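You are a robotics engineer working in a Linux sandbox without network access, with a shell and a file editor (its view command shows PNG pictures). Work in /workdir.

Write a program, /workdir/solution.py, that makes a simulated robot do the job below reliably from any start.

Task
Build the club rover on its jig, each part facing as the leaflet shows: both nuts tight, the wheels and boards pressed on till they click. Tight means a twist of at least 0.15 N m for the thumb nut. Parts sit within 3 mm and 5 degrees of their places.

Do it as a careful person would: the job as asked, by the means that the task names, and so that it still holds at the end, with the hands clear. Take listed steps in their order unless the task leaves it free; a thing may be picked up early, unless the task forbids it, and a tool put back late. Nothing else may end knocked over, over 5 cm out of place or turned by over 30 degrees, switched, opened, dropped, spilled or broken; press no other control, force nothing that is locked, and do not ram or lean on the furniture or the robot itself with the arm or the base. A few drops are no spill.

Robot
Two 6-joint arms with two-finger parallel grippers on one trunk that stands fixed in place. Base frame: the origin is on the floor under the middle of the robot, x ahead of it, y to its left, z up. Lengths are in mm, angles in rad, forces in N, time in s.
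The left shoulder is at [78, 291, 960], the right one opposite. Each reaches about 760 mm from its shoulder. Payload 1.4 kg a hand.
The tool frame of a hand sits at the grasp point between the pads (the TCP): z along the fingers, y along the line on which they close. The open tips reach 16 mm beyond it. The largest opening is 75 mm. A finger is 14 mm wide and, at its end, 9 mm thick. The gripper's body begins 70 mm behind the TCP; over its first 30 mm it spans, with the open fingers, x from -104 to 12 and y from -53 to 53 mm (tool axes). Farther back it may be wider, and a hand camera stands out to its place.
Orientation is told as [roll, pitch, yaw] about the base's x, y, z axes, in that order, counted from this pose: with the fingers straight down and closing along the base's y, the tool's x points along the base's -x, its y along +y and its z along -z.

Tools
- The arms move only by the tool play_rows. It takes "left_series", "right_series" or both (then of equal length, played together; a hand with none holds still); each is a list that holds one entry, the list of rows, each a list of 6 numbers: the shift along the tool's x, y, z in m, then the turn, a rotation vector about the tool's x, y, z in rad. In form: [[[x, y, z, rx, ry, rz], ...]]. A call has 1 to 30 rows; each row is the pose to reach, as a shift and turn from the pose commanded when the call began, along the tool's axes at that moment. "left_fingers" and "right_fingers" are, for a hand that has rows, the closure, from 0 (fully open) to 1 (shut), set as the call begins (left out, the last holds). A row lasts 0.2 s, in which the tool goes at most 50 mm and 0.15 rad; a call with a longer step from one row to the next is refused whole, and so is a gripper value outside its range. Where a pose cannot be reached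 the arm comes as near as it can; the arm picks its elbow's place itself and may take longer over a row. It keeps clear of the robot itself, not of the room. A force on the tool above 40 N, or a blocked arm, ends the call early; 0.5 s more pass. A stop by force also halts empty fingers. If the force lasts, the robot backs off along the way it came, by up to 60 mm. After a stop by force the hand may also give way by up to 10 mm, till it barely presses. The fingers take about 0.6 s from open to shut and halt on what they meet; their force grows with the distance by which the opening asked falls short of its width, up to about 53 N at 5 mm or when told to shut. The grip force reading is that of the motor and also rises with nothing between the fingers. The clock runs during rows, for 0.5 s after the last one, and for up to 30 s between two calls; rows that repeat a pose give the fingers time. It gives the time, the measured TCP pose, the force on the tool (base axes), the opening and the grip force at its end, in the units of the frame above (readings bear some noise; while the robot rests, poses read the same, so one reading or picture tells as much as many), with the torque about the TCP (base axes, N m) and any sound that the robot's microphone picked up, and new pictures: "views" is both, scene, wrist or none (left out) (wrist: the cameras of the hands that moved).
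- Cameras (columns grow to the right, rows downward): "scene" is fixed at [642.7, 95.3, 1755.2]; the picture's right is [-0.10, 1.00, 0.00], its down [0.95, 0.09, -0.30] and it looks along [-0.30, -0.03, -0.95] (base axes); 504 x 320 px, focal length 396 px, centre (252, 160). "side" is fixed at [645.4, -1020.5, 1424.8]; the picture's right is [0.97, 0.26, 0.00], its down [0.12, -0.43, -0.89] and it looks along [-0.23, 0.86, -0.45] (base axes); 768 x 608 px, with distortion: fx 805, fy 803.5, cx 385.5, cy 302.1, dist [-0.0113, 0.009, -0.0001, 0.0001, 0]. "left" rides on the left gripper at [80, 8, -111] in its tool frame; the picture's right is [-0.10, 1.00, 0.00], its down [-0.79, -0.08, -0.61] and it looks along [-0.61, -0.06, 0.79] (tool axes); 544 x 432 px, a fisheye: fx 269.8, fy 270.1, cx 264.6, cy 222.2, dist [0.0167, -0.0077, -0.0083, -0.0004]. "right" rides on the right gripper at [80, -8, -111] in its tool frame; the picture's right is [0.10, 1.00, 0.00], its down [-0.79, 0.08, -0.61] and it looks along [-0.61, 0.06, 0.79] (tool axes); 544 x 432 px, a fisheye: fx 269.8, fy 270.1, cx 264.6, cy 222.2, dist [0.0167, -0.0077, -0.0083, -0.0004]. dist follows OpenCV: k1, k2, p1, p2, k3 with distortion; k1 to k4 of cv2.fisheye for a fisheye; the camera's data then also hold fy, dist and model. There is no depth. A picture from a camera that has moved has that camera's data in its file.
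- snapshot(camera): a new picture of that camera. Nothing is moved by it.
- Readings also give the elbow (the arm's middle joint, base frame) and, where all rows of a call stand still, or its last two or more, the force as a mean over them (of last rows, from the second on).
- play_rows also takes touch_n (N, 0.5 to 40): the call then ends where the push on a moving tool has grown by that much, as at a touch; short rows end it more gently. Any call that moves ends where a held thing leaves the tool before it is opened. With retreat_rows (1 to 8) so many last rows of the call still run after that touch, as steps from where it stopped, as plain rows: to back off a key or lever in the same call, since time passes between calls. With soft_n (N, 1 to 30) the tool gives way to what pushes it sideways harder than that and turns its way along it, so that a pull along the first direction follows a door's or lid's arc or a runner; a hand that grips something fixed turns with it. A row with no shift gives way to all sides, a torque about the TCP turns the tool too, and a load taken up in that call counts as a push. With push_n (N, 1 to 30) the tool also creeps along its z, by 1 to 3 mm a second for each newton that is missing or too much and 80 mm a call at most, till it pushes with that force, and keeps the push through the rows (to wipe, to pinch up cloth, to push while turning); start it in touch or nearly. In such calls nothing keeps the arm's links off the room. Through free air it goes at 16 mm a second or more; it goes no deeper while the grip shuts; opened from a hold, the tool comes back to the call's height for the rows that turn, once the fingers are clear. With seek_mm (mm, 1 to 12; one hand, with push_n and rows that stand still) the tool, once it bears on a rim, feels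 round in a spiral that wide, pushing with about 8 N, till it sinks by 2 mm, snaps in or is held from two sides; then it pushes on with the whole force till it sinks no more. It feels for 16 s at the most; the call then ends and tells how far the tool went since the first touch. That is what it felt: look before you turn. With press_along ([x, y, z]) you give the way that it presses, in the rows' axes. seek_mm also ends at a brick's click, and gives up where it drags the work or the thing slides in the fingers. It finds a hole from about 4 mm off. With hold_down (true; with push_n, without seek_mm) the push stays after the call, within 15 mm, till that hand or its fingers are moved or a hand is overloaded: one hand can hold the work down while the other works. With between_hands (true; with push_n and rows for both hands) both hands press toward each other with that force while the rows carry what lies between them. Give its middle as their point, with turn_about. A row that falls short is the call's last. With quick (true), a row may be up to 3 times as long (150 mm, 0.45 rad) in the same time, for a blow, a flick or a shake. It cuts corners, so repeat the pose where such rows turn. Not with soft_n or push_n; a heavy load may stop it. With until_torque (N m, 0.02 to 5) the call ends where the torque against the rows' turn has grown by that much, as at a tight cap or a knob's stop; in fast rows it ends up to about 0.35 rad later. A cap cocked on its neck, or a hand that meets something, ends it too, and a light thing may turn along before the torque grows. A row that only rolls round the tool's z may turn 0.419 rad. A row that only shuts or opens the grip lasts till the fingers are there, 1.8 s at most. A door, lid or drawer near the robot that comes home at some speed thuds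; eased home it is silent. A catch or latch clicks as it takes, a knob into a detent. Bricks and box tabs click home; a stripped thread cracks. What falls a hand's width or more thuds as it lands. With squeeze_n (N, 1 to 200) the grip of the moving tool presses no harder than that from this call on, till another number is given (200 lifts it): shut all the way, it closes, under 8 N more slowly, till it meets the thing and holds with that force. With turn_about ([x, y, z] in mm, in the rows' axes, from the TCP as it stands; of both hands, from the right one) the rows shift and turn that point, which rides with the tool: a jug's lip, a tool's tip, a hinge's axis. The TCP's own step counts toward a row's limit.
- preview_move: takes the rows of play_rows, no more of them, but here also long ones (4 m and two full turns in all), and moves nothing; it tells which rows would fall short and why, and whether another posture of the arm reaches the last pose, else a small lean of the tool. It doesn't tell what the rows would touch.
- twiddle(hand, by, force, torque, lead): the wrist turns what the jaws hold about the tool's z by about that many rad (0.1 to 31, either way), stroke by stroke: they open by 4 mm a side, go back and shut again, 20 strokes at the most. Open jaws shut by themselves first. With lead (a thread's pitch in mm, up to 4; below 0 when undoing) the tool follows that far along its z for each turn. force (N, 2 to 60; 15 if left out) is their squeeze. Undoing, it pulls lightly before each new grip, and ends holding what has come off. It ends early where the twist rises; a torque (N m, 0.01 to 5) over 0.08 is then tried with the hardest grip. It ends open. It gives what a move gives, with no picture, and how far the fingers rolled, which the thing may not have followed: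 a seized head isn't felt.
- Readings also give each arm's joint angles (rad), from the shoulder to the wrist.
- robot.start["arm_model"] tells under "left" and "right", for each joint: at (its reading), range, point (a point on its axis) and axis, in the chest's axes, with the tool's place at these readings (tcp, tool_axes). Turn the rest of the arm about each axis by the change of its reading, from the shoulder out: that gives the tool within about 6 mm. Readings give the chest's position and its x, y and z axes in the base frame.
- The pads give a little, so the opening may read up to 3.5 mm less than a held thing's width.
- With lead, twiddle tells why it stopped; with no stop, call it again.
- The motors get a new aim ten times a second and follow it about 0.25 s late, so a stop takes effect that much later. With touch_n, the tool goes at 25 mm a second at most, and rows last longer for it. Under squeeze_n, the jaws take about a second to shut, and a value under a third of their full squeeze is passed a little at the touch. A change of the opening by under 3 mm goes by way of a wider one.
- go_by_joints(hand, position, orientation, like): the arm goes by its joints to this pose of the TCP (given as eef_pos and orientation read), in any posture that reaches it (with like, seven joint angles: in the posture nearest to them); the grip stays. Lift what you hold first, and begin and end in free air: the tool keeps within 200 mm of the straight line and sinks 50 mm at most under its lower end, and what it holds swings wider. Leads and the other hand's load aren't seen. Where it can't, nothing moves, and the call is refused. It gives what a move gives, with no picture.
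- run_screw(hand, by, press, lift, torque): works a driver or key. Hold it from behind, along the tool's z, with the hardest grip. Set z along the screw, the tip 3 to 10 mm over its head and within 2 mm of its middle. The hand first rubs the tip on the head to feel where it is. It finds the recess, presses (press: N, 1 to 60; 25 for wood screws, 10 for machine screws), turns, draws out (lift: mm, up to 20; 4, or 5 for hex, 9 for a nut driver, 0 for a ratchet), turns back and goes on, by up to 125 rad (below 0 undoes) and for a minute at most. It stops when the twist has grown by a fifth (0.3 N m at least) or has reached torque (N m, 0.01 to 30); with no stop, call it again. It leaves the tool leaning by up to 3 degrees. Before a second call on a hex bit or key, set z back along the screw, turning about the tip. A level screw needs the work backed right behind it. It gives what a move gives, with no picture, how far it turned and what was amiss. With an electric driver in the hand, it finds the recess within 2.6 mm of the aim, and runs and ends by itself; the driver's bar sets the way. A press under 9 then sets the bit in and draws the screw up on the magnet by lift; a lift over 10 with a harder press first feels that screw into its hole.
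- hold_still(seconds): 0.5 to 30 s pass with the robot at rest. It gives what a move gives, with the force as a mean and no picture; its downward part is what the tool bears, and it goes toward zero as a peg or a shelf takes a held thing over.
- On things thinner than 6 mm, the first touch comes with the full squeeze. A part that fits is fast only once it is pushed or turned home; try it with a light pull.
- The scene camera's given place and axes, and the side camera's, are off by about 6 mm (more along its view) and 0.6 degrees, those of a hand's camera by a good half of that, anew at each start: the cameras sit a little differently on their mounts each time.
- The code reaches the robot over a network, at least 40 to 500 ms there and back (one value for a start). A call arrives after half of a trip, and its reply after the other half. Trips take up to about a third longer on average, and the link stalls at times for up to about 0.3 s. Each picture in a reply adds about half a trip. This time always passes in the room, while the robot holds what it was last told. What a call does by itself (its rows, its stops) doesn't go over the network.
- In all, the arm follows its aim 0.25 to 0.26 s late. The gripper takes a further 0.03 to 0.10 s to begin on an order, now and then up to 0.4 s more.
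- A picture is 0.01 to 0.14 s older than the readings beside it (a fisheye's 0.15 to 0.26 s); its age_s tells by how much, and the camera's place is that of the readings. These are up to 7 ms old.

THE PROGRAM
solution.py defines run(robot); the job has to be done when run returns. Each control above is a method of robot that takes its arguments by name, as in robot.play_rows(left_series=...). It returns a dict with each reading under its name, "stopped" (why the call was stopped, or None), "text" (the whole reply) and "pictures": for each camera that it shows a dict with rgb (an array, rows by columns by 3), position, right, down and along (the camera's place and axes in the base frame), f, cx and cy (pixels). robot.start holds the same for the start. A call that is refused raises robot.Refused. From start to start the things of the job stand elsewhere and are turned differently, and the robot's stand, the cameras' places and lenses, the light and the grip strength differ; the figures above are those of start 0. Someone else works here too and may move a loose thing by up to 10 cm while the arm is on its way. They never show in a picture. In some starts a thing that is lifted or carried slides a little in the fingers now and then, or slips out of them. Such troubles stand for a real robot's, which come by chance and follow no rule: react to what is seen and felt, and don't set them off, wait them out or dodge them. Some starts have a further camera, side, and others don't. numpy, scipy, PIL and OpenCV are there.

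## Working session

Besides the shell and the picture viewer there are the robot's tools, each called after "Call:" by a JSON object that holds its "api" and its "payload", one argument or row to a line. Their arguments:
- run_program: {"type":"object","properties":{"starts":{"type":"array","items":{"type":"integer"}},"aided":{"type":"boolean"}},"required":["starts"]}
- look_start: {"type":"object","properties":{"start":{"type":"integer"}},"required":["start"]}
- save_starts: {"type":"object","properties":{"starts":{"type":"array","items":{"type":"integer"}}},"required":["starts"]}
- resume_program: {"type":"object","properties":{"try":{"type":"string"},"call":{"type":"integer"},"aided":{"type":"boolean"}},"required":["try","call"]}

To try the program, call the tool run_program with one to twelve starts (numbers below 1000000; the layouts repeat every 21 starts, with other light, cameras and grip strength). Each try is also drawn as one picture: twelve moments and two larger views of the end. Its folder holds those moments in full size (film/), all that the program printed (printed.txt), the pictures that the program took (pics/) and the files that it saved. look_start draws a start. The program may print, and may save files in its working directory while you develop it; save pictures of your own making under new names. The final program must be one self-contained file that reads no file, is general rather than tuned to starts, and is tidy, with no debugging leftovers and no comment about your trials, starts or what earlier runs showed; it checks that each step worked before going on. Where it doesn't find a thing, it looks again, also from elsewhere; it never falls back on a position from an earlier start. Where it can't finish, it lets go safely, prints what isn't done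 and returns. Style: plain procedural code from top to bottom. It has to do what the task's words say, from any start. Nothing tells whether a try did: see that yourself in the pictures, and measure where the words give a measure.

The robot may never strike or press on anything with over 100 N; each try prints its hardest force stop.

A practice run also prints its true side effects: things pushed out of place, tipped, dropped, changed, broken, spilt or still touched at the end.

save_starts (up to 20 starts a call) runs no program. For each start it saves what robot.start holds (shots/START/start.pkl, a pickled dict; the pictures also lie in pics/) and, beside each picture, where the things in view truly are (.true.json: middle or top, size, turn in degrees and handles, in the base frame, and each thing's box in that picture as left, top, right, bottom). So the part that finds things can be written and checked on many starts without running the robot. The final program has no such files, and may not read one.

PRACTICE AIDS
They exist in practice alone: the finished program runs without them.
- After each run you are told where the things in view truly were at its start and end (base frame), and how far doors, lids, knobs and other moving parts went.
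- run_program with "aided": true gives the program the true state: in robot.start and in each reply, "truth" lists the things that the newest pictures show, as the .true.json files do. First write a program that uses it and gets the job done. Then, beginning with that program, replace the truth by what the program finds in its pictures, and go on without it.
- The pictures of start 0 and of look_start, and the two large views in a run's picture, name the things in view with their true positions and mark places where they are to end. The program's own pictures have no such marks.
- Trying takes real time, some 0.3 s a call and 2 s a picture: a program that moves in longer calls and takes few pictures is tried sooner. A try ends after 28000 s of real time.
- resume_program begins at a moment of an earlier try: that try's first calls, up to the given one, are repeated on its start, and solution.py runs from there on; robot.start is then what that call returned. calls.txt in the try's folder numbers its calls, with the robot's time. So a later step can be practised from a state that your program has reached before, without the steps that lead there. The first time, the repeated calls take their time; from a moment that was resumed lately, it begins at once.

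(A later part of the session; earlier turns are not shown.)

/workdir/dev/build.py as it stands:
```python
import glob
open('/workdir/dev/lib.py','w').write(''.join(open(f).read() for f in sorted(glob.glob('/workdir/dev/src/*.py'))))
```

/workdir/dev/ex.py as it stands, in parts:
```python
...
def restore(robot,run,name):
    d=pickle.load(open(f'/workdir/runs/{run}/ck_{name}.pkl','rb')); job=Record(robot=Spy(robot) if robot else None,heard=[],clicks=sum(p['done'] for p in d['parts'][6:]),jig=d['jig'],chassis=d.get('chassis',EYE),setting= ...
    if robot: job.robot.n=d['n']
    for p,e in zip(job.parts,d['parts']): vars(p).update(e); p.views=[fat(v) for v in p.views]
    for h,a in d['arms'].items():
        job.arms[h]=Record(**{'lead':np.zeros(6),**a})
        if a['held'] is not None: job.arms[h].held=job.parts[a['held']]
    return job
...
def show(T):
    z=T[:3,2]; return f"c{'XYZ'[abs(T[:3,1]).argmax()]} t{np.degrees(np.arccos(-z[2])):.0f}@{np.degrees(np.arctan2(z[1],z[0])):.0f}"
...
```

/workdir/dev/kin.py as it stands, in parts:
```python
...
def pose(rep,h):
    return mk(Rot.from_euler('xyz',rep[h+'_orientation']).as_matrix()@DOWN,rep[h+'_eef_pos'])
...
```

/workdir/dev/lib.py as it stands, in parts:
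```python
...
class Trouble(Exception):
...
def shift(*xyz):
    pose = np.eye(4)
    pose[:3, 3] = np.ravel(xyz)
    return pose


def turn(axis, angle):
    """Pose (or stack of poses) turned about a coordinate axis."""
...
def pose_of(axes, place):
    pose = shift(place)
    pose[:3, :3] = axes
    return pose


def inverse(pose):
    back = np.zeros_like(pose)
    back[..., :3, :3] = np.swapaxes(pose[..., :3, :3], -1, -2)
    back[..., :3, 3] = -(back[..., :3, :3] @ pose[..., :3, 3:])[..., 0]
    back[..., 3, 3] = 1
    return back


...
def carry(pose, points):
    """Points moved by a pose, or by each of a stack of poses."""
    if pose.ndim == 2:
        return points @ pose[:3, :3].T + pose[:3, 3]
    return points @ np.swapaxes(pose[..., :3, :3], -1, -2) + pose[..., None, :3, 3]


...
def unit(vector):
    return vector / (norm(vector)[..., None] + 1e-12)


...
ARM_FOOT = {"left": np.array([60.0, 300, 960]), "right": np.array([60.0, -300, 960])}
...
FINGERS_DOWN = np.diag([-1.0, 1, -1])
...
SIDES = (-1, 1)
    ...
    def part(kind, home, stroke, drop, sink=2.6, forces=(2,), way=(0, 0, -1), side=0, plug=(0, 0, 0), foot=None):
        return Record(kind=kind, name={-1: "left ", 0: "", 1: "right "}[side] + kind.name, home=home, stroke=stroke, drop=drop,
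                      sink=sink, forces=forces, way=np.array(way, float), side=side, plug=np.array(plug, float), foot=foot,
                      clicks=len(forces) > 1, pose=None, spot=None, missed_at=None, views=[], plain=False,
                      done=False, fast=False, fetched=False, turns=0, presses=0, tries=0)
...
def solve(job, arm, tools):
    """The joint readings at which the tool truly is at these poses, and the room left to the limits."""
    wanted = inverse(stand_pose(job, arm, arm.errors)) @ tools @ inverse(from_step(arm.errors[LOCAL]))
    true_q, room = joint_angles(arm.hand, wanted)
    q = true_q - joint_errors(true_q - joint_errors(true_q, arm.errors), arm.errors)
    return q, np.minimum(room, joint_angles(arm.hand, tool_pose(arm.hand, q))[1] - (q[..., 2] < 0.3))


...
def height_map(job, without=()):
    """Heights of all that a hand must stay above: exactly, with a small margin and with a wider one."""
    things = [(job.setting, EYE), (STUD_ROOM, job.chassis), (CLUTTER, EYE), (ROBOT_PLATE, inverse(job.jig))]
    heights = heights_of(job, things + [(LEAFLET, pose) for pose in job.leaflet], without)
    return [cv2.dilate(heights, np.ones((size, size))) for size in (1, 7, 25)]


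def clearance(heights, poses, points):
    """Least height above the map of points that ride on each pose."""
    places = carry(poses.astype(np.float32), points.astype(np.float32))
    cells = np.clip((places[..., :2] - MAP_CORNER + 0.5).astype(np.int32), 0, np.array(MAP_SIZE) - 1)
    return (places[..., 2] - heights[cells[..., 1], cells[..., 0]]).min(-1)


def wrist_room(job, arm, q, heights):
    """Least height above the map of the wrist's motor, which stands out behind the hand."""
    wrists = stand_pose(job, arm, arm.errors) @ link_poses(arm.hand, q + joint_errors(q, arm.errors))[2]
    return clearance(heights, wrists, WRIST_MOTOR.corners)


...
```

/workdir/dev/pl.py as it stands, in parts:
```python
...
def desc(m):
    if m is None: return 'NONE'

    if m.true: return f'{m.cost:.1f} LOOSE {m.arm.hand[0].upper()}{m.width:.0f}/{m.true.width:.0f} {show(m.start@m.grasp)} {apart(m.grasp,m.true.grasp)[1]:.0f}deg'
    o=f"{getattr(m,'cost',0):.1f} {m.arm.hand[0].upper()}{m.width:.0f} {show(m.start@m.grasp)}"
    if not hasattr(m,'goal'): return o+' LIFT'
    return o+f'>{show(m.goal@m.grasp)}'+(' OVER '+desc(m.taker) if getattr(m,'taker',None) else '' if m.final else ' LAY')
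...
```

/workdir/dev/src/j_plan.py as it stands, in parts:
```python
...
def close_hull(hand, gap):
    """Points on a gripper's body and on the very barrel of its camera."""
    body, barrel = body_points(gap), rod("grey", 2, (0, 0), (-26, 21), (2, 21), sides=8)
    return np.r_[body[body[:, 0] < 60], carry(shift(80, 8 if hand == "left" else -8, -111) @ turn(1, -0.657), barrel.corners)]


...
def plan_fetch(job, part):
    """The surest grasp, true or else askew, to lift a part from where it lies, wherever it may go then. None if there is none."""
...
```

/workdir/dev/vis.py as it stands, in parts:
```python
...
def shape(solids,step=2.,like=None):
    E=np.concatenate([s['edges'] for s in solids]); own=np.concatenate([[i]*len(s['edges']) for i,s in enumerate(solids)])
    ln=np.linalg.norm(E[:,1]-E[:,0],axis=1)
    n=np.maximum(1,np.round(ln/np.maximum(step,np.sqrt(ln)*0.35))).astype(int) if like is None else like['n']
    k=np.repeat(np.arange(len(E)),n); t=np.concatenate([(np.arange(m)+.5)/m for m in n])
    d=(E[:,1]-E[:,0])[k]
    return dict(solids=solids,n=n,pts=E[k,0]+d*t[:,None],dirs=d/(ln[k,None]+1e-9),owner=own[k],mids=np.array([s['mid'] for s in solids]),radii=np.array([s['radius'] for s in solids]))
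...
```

```bash
cd /workdir/dev; export OMP_NUM_THREADS=1 OPENBLAS_NUM_THREADS=1; cat >> src/j_plan.py <<'E'


def plan_drag(job, part, length):
    """How a shut hand's tip can rest on a far part, just past its middle, and the way to draw it nearer. None if there is none."""
    maps, corners, middle = height_map(job, [part]), carry(part.pose, part.kind.shape.corners), carry(part.pose, part.kind.middle)
    ways = turn(2, np.radians(np.arange(0, 360, 5)))[:, :3, 0]
    slid = np.array([[shift(way * far) for way in ways] for far in np.linspace(5, length + 8, 7)])
    ways = ways[clearance(maps[0], slid, corners).min(0) > -2]
    headings, tilts, rolls = np.radians(np.mgrid[0:360:4, 40:67:2, -90:91:15].reshape(3, -1))
    tools = turn(2, headings) @ turn(1, -tilts) @ pose_of(FINGERS_DOWN, (0, 0, 0)) @ turn(2, rolls)
    tips = carry(tools, np.array([(x, side * 2.7, 15.5) for x in (-4.6, 5.8) for side in SIDES]))
    weights = np.exp(tips[..., 2:].min(1, keepdims=True) - tips[..., 2:])
    tips, options = (weights * tips).sum(1) / weights.sum(1), []
    for arm in job.arms.values() if len(ways) else ():
        toward = unit((carry(inverse(job.jig), ARM_FOOT[arm.hand]) - middle) * (1, 1, 0))
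        way = ways[(ways @ toward).argmax()]
        tools[:, :3, 3] = np.r_[middle[:2] - 4 * way[:2], corners[:, 2].max()] - tips
        ends = np.array([tools, shift(way * length) @ tools])
        q, reach = solve(job, arm, np.r_[ends, shift(0, 0, 12) @ ends[:1]])
        spare = np.min([(reach.min(0) - 0.04) * 100, wrist_room(job, arm, q, maps[1]).min(0) - 8,
                        2 * clearance(maps[1], ends, close_hull(arm.hand, 0)).min(0) - 4], 0)
        best = spare.argmax()
        options.append(Record(arm=arm, tool=tools[best].copy(), way=way, spare=spare[best], worth=spare[best] + 10 * way @ toward))
        print(" drag", arm.hand, way.round(2), round(way @ toward, 2), show(tools[best]), np.degrees(rolls[best]).round(), spare[best].round(1))  #dbg
    return max((option for option in options if option.spare > 0), key=lambda option: option.worth, default=None)
E
python3 build.py; cat > t54.py <<'E'
from pl import *
for run,ck in (('056_start426','4'),('056_start437','0'),('055_start353','0'),('053_start279','0')):
  job=restore(None,run,ck); part=job.parts[4]
  print(run,part.pose[:3,3].round()); t=time.time(); d=plan_drag(job,part,35); print(round(time.time()-t), desc(plan_fetch(job,part)))
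E
python3 t54.py
```

```text
056_start426 [-377.   12.  747.]
 drag left [ 0.09 -1.    0.  ] 0.83 cX t58@112 45.0 24.5
 drag right [ 0.09 -1.    0.  ] 0.24 cZ t66@-176 -90.0 -119.6
3 9.8 LOOSE L24/23 cY t53@135 18deg
056_start437 [-223.  158.  746.]
 drag left [1. 0. 0.] 0.37 cZ t52@104 -60.0 -2.3
 drag right [1. 0. 0.] 0.95 cX t56@148 30.0 3.9
3 10.1 LOOSE L24/23 cX t54@101 7deg
055_start353 [-223.  157.  747.]
 drag left [1. 0. 0.] 0.34 cZ t52@100 -75.0 -3.0
 drag right [1. 0. 0.] 0.95 cX t56@148 30.0 5.8
3 9.7 LOOSE L24/23 cX t54@102 3deg
053_start279 [-376.   11.  747.]
 drag left [ 0.09 -1.    0.  ] 0.84 cZ t56@104 60.0 19.6
 drag right [ 0.09 -1.    0.  ] 0.25 cZ t66@156 90.0 -120.5
2 9.5 LOOSE L24/23 cX t53@122 11deg
```

```bash
cd /workdir; ls; ls dev dev/src; wc -l dev/src/*; cat solution.py
```

```text
dev
pics
runs
shots
solution.py
start0
v
dev:
V256.pkl
W.pkl
__pycache__
a.txt
b.txt
ba.pkl
ba.py
ba2.pkl
ba2.py
build.py
c2.py
cam.py
ch.pkl
crop.py
dv.py
e1.py
e2.py
e3.py
e4.py
e5.py
e6.py
e_tmp.py
ed.py
ex.py
f_ch.py
f_g.py
f_g2.py
f_g3.py
f_k.py
f_m.py
f_p.py
f_w.py
f_w2.py
full.py
j_plan_push.bak
kin.py
l_turn_old.bak
leaf.pkl
lg.sh
lib.py
mfit.py
mkposes.py
mksol.py
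mont.py
o1.py
o2.py
pl.py
rp.py
sm.py
src
st.py
st2.py
sub.py
t1.py
t10.py
t11.py
t12.py
t13.py
t14.py
t15.py
t16.py
t17.py
t18.py
t2.py
t20.py
t21.py
t22.py
t23.py
t24.py
t25.py
t26.py
t27.py
t28.py
t29.py
t3.py
t30.py
t31.py
t32.py
t33.py
t34.py
t35.py
t36.py
t37.py
t38.py
t39.py
t4.py
t40.py
t41.py
t42.py
t43.py
t44.py
t45.py
t46.py
t47.py
t48.py
t5.py
t50.py
t51.py
t52.py
t53.py
t54.py
t6.py
t7.py
t8.py
t9.py
t_cal.py
t_cal2.py
t_dir.py
t_jig.py
t_m.py
t_reach.py
t_x.py
tab.py
tr.py
tri.py
vis.py
vw.py
xp.py

dev/src:
a_geom.py
b_solid.py
c_models.py
c_parts.py
d_track.py
e_calib.py
g_clear.py
h_move.py
i_find.py
i_search.py
j_plan.py
k_handle.py
l_turn.py
m_main.py
   201 dev/src/a_geom.py
   108 dev/src/b_solid.py
    76 dev/src/c_models.py
   192 dev/src/c_parts.py
    72 dev/src/d_track.py
   194 dev/src/e_calib.py
    92 dev/src/g_clear.py
   294 dev/src/h_move.py
    86 dev/src/i_find.py
   319 dev/src/i_search.py
   290 dev/src/j_plan.py
   394 dev/src/k_handle.py
    90 dev/src/l_turn.py
   143 dev/src/m_main.py
  2551 total
import sys; sys.path.insert(0,'/workdir/dev')
from ex import *
import contextlib
lib.TRIES=7
def run(robot):
    with open('log.txt','w') as f, contextlib.redirect_stdout(f): job=trial(robot,range(11))
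    print([p.name for p in job.parts if not p.done])
```

```bash
cd /workdir/dev/src; cat j_plan.py
```

```text
# ---------------------------------------------------------------- choosing grasps

def grasps_for(kind):
    if kind.grasps is None:
        kind.grasps = grasps_of(kind.shape, kind.pinches)
    return kind.grasps


def some_grasps(grasps, chosen):
    return Record(poses=grasps.poses[chosen], widths=grasps.widths[chosen], costs=grasps.costs[chosen])


def seat_costs(job, arm, part, grasps, maps):
    """For each grasp the cost of bringing the part into its place, and the part's pose there.

    The part goes the last `drop` mm without the fingers needing room. The clamp's holes allow a slant.
    It costs more if the arm would lose its reach once the part has swivelled a little between the pads.
    """
    slants = np.array((0, 4, -4, 8, -8) if part.kind is CLAMP else (0,))
    seats = job.chassis @ shift(-part.way * part.drop) @ part.home @ turn(0, np.radians(slants))[:, None] @ part.kind.turns
    seats, lift = seats.reshape(-1, 4, 4), -part.way * (part.stroke + 8 - part.drop)
    sunk = shift(1.5 * part.way - 2.5 * UP) if part.kind is WHEEL or part.kind is SONAR else EYE
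    cost, tools = grasp_table(job, arm, grasps, sunk @ seats, maps, 2, lift)
    if part.kind is SONAR:
        cost = np.minimum(cost, 0.9 + grasp_table(job, arm, grasps, shift(1.5 * part.way) @ seats, maps, 2, lift)[0])
    swivelled = shift(lift) @ tools[np.isfinite(cost)] @ turn(1, np.array([-0.1, 0.1]))[:, None]
    cost[np.isfinite(cost)] += 1.2 * (solve(job, arm, swivelled)[1].min(0) < 0.045)
    cost += np.repeat(np.abs(slants) / 8, len(part.kind.turns))[:, None]
    return cost.min(0), seats[cost.argmin(0)]


def free_spots(job, part, maps):
    """A few well separated spots on the mat where there is room to lay the part down, out of the wheels' way, the best first."""
    free = (maps[1] < MAT + 1) & (maps[0] > MAT - 0.01)
    room = cv2.distanceTransform(free.astype(np.uint8), cv2.DIST_L2, 3)
    spots = np.mgrid[-330:331:10, -140:121:10].reshape(2, -1).T
    spare = room[spots[:, 1] - MAP_CORNER[1], spots[:, 0] - MAP_CORNER[0]] - part.kind.radius
    feet = carry(inverse(job.jig), np.array(list(ARM_FOOT.values())))[:, :2]
    awkward = np.abs(norm(spots[:, None] - feet) - 400)
    spare[(np.abs(spots[:, 0]) < 130 + part.kind.radius) & (spots[:, 1] > 25 - part.kind.radius)] = 0
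    cost = np.where(spare > 4, awkward.min(1) / 100 + awkward.max(1) / 200 - np.minimum(spare, 30) / 20, np.inf)
    chosen = []
    while np.isfinite(cost.min()) and len(chosen) < 4:
        chosen.append(spots[cost.argmin()])
        cost[norm(spots - chosen[-1]) < 90] = np.inf
    return chosen


def set_downs(job, part, maps, slant=0.0):
    """Poses in which the part may be laid down on the way, each with a cost for the chance that it topples.

    It is let go aslant by the share `slant` of the angle that would tip it over.
    """
    for spot in free_spots(job, part, maps):
        for rest in [rest for rest in part.kind.rests if rest.tipping > 9]:
            round_on_top = part.kind.round_about is not None and abs(rest.pose[2, part.kind.round_about]) > 0.9
            for angle in {-slant * rest.tipping, slant * rest.tipping}:
                pose = turn(0, np.radians(angle)) @ rest.pose
                height = MAT - carry(pose, part.kind.shape.corners)[:, 2].min()
                for yaw in range(0, 1 if round_on_top and not slant else 360, 30):
                    yield shift(*spot, height) @ turn(2, np.radians(yaw)) @ pose, 3 + 12 / rest.tipping


def thinned(cost, count):
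    """Indices of the cheapest few grasps and of an even choice among the other possible ones."""
    possible = np.flatnonzero(np.isfinite(cost))
    return np.r_[possible[np.argsort(cost[possible])[:count // 4]], possible[::len(possible) // count + 1]]


def meeting_poses(job):
    """Poses of a part, turned every way, low over the bench between the two arms."""
    poses = np.tile(EYE, (1500, 1, 1))
    poses[:, :3, :3] = Rotation.random(len(poses), random_state=0).as_matrix()
    poses[:, :3, 3] = carry(inverse(job.jig), np.array([(420, 0, 880), (480, 0, 890), (390, 0, 900)]))[np.arange(len(poses)) % 3]
    return poses


def hands_apart(giving, width, takings, widths):
    """The least distance between a gripper on a part and another one at each of these grasps, also while that one comes."""
    space = np.zeros(len(takings))
    for other in np.unique(widths):
        points = np.r_[pad_points(other + 10)[::2], pad_points(other, False)[:40], body_points(other + 10)[::2]]
        poses = inverse(giving) @ takings[widths == other]
        poses = np.float32([poses, shift(0, 0, 14) @ poses, poses @ shift(0, 0, -14)])
        space[widths == other] = distance_to_gripper(carry(poses, np.float32(points)), width).min((0, 2))
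    return space


def meeting_room(job, arm, tools):
    """The room that an arm has to its limits at these poses in the air and on the way to them."""
    room = np.minimum(solve(job, arm, tools)[1], solve(job, arm, tools @ shift(0, 0, -STANDOFF - 20))[1])
    return np.where(tools[..., 2, 2] < 0.1, room, 0)


def meeting_ease(job, giver, giving, taking, poses, maps):
    """How well two hands can hold a part at each of these poses: the least of their margins, 1 being ample."""
    taker = job.arms[OTHER[giver.hand]]
    holds = (giver, poses @ giving), (taker, poses @ taking)
    q, other_q = [solve(job, arm, tools)[0] for arm, tools in holds]
    margins = [meeting_room(job, arm, tools) / 0.6 for arm, tools in holds]
    margins += [clearance(maps[2], tools, body_points(40)[::2]) / 70 for _, tools in holds]
    margins += [arms_apart(job, giver, q, other_q, ARM_BALLS) / 70, arms_apart(job, taker, other_q, q, ARM_BALLS) / 70]
    return np.min(margins, 0)


def best_meeting(job, giver, giving, taking, pose, maps):
    random = np.random.default_rng(0)
    for size in np.geomspace(1, 0.3, 6):
        steps = random.normal(0, size, (100, 6)) * (25, 25, 25, 0.15, 0.15, 0.15)
        tried = pose @ np.array([EYE] + [from_step(step) for step in steps])
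        ease = meeting_ease(job, giver, giving, taking, tried, maps)
        pose = tried[(np.minimum(ease, 0.9) - tried[:, 2, 3] / 600).argmax()]
    return pose


def hand_overs(job, giver, grasps, givings, to_go, maps):
    """For grasps of one hand, the cheapest way on by the other hand: cost, the other's grasp, and where they meet."""
    meetings, takings = meeting_poses(job), np.unique(thinned(to_go, 50))
    taken = some_grasps(grasps, takings)
    their_room = meeting_room(job, job.arms[OTHER[giver.hand]], meetings[:, None] @ taken.poses)
    for index in givings if len(takings) else ():
        giving = grasps.poses[index]
        room = np.minimum(meeting_room(job, giver, meetings @ giving)[:, None], their_room)
        space = hands_apart(giving, grasps.widths[index], taken.poses, taken.widths)
        cost = to_go[takings] + 2 * taken.poses[:, :3, 2] @ giving[:3, 2] + np.maximum(9 - space, 0) / 2 + 0.4 / np.maximum(room.max(0), 0.1)
        cost[(space < 2) | (room.max(0) < 0.15)] = np.inf
        for choice in np.argsort(cost)[:min(3, np.isfinite(cost).sum())]:
            poses = meetings[np.argsort(-room[:, choice])[:8]]
            ease = meeting_ease(job, giver, giving, taken.poses[choice], poses, maps)
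            if ease.max() > 0.25:
                yield index, cost[choice] + 4, takings[choice], poses[ease.argmax()]
                break


def for_both_arms(job, costs, *arguments):
    """A table of costs and one of poses, a row for each arm."""
    return map(np.array, zip(*[costs(job, arm, *arguments) for arm in job.arms.values()]))


def plan_move(job, part, slant=0.0):
    """The next move with a part: which arm takes it how, who takes it over, and where it goes. None if there is none.

    The move is final if it ends at the part's place. Otherwise the part is laid down to be grasped anew.
    """
    maps, grasps, turns = height_map(job, [part]), grasps_for(part.kind), part.kind.turns
    takes, lying = for_both_arms(job, grasp_costs, grasps, part.pose @ turns, maps)
    to_go, goals = for_both_arms(job, seat_costs, part, grasps, maps)
    takes += np.random.default_rng(part.tries).random(takes.shape) * min(part.tries, 3) * 0.4
    final, passed_to = np.ones(to_go.shape, bool), np.full(to_go.shape, -1)
    if (takes + to_go).min() > 7.5 and np.isfinite(takes).any():
        chosen = np.unique(np.concatenate([thinned(cost, 70) for cost in (*takes, *to_go, grasps.costs)]))
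        grasps = some_grasps(grasps, chosen)
        takes, lying, to_go, goals, final, passed_to = [table[:, chosen] for table in (takes, lying, to_go, goals, final, passed_to)]
        stops = [(*for_both_arms(job, grasp_costs, grasps, pose @ turns, maps), risk) for pose, risk in set_downs(job, part, maps, slant)]
        direct, seats = to_go.copy(), goals.copy()
        for givings in (takes + np.inf, takes, np.min([takes] + [stop[0] for stop in stops], 0)):
            for hand, arm in enumerate(job.arms.values()):
                for index, cost, taking, pose in hand_overs(job, arm, grasps, np.unique(thinned(givings[hand], 60)), direct[1 - hand], maps):
                    if cost < to_go[hand, index]:
                        to_go[hand, index], goals[hand, index], passed_to[hand, index] = cost, pose, taking
            for cost, poses, risk in stops * 3:
                through = cost + (cost + to_go).min() + risk
                better = through < to_go
                to_go[better], goals[better], final[better], passed_to[better] = through[better], poses[better], False, -1
            if (takes + to_go).min() < 12:
                break
    hand, index = np.unravel_index((takes + to_go).argmin(), takes.shape)
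    if not np.isfinite(to_go[hand, index]) or takes[hand, index] > 4.5:
        return None
    move = Record(arm=job.arms[HANDS[hand]], grasp=grasps.poses[index], width=grasps.widths[index], start=lying[hand, index],
                  goal=goals[hand, index], final=final[hand, index], taker=None, true=None)
    move.cost = (takes + to_go).min()  #dbg
    taking = passed_to[hand, index]
    if taking >= 0:
        move.goal = best_meeting(job, move.arm, move.grasp, grasps.poses[taking], move.goal, maps)
        move.taker = Record(arm=job.arms[HANDS[1 - hand]], grasp=grasps.poses[taking], width=grasps.widths[taking], start=move.goal,
                            goal=seats[1 - hand, taking], final=True, true=None)
    return move


# ---------------------------------------------------------------- parts that lie awkwardly

MOST_SKEW = np.radians(36)


@lru_cache(None)
def close_hull(hand, gap):
    """Points on a gripper's body and on the very barrel of its camera."""
    body, barrel = body_points(gap), rod("grey", 2, (0, 0), (-26, 21), (2, 21), sides=8)
    return np.r_[body[body[:, 0] < 60], carry(shift(80, 8 if hand == "left" else -8, -111) @ turn(1, -0.657), barrel.corners)]


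def pinched_span(points, inset):
    """Where points, given in the tool's frame, begin and end between fingers that are taken as `inset` smaller all round."""
    x, y, z = np.moveaxis(points, -1, 0)
    between_fingers = (z < 16 - inset) & (x < 7 - inset) & (x > np.minimum(1.2 * z - 20, -7) + inset)
    return np.where(between_fingers, y, 99).min(1), np.where(between_fingers, y, -99).max(1)


def skin_of(kind):
    return np.float32(np.r_[appearances(kind)[0].reshape(-1, 3)[::53], kind.shape.points[::len(kind.shape.points) // 400 + 1]])


def rim_bite(kind, poses, true_poses, widths):
    """How far within the pads' outline a round part has the two opposite spots where it is to be pinched. Else it squirts out."""
    x, _, z = np.moveaxis(carry(np.float32(inverse(poses)), skin_of(kind)), -1, 0)
    within = np.min([16 - z, 7 - x, 0.7 * (x - np.minimum(1.2 * z - 20, -7))], 0)
    across = carry(np.float32(inverse(true_poses)), skin_of(kind))[..., 1]
    return np.min([np.where(side * across > np.array(widths)[..., None] / 2 - 0.15, within, -20).max(-1) for side in SIDES], 0)


def rate_askew(job, arm, part, true, skews, maps):
    """For true grasps changed by small steps: the new grasps, their widths, and how many mm they have to spare."""
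    poses = np.tile(EYE, (len(skews), 1, 1))
    poses[:, :3, :3], poses[:, :3, 3] = Rotation.from_rotvec(skews[:, 3:]).as_matrix(), skews[:, :3]
    poses = true.poses @ poses
    local = carry(np.float32(inverse(poses)), skin_of(part.kind))
    low, high = pinched_span(local, -2)
    poses[:, :3, 3] += poses[:, :3, 1] * (low + high)[:, None] / 2
    widths, tools = np.clip(np.ceil((high - low) / 2) * 2, 4, 70), part.pose @ poses
    bite = sum(np.clip(np.diff(pinched_span(local, inset), axis=0)[0] - true.widths + 4, -2, 2) for inset in (2, 3.5, 5)) / 2 + 1.5
    if part.kind.round_about is not None:
        bite = np.minimum(bite, rim_bite(part.kind, poses, true.poses, true.widths) - 3)
    q, reach = solve(job, arm, np.array([tools, shift(0, 0, 25) @ tools, tools @ shift(0, 0, -STANDOFF)]))
    reach = np.minimum((reach - 0.04) * 100, wrist_room(job, arm, q, maps[1]) - 8).min(0)
    spare = np.min([bite, reach, 68 - high + low, local[..., 2].min(1) + 38, (MOST_SKEW - norm(skews[:, 3:])) * 40], 0)
    for width in np.unique(widths):
        chosen, gap = widths == width, min(width + 6, 75)
        spare[chosen] = np.min([spare[chosen], clearance(maps[1], tools[chosen], close_hull(arm.hand, gap)) - 0.5,
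                                2 * clearance(maps[0], tools[chosen], pad_points(gap)) + 1], 0)
    return poses, widths, spare


def plan_askew(job, part, maps):
    """A grasp that misses a pinch's direction by some degrees, or None. It serves to lift a part that no true grasp reaches."""
    grasps, random, options = grasps_for(part.kind), np.random.default_rng(part.tries), []
    grasps = Record(poses=(part.kind.turns[:, None] @ grasps.poses).reshape(-1, 4, 4), widths=np.tile(grasps.widths, len(part.kind.turns)))
    downward = np.flatnonzero((part.pose @ grasps.poses)[:, 2, 2] < -0.3)
    for arm in job.arms.values() if len(downward) else ():
        index, skews = random.choice(downward, 5000), np.zeros((5000, 6))
        for size in np.geomspace(1, 0.1, 9):
            skews += random.normal(0, size, skews.shape) * (3, 0, 2, 0.3, 0.15, 0.3)
            true = Record(poses=grasps.poses[index], widths=grasps.widths[index])
            poses, widths, spare = rate_askew(job, arm, part, true, skews, maps)
            slope = np.abs((part.pose @ poses)[:, 2, 1])
            best = np.argsort(4 * slope + 2 * norm(skews[:, 3:]) + np.maximum(norm(skews[:, :3]) - 5, 0) - spare)[:int(20 + 100 * size)]
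            options.append(Record(arm=arm, grasp=poses[best[0]], width=widths[best[0]], start=part.pose, spare=spare[best[0]],
                                  true=Record(grasp=true.poses[best[0]], width=true.widths[best[0]]),
                                  cost=9 - spare[best[0]] + 4 * slope[best[0]] + 2 * norm(skews[best[0], 3:])))
            index, skews = [np.repeat(table[best], 800 // len(best), 0) for table in (index, skews)]
    return min((option for option in options if option.spare > -2), key=lambda option: option.cost, default=None)


def plan_fetch(job, part):
    """The surest grasp, true or else askew, to lift a part from where it lies, wherever it may go then. None if there is none."""
    maps, grasps = height_map(job, [part]), grasps_for(part.kind)
    costs, lying = for_both_arms(job, grasp_costs, grasps, part.pose @ part.kind.turns, maps, 4)
    costs += np.random.default_rng(part.tries).random(costs.shape) * min(part.tries, 3) * 0.3
    hand, index = np.unravel_index(costs.argmin(), costs.shape)
    if costs.min() > 4.5:
        return plan_askew(job, part, maps)
    return Record(arm=job.arms[HANDS[hand]], grasp=grasps.poses[index], width=grasps.widths[index], start=lying[hand, index],
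                  true=None, cost=costs.min())


def plan_drag(job, part, length):
    """How a shut hand's tip can rest on a far part, just past its middle, and the way to draw it nearer. None if there is none."""
    maps, corners, middle = height_map(job, [part]), carry(part.pose, part.kind.shape.corners), carry(part.pose, part.kind.middle)
    ways = turn(2, np.radians(np.arange(0, 360, 5)))[:, :3, 0]
    slid = np.array([[shift(way * far) for way in ways] for far in np.linspace(5, length + 8, 7)])
    ways = ways[clearance(maps[0], slid, corners).min(0) > -2]
    headings, tilts, rolls = np.radians(np.mgrid[0:360:4, 40:67:2, -90:91:15].reshape(3, -1))
    tools = turn(2, headings) @ turn(1, -tilts) @ pose_of(FINGERS_DOWN, (0, 0, 0)) @ turn(2, rolls)
    tips = carry(tools, np.array([(x, side * 2.7, 15.5) for x in (-4.6, 5.8) for side in SIDES]))
    weights = np.exp(tips[..., 2:].min(1, keepdims=True) - tips[..., 2:])
    tips, options = (weights * tips).sum(1) / weights.sum(1), []
    for arm in job.arms.values() if len(ways) else ():
        toward = unit((carry(inverse(job.jig), ARM_FOOT[arm.hand]) - middle) * (1, 1, 0))
        way = ways[(ways @ toward).argmax()]
        tools[:, :3, 3] = np.r_[middle[:2] - 4 * way[:2], corners[:, 2].max()] - tips
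        ends = np.array([tools, shift(way * length) @ tools])
        q, reach = solve(job, arm, np.r_[ends, shift(0, 0, 12) @ ends[:1]])
        spare = np.min([(reach.min(0) - 0.04) * 100, wrist_room(job, arm, q, maps[1]).min(0) - 8,
                        2 * clearance(maps[1], ends, close_hull(arm.hand, 0)).min(0) - 4], 0)
        best = spare.argmax()
        options.append(Record(arm=arm, tool=tools[best].copy(), way=way, spare=spare[best], worth=spare[best] + 10 * way @ toward))
        print(" drag", arm.hand, way.round(2), round(way @ toward, 2), show(tools[best]), np.degrees(rolls[best]).round(), spare[best].round(1))  #dbg
    return max((option for option in options if option.spare > 0), key=lambda option: option.worth, default=None)
```

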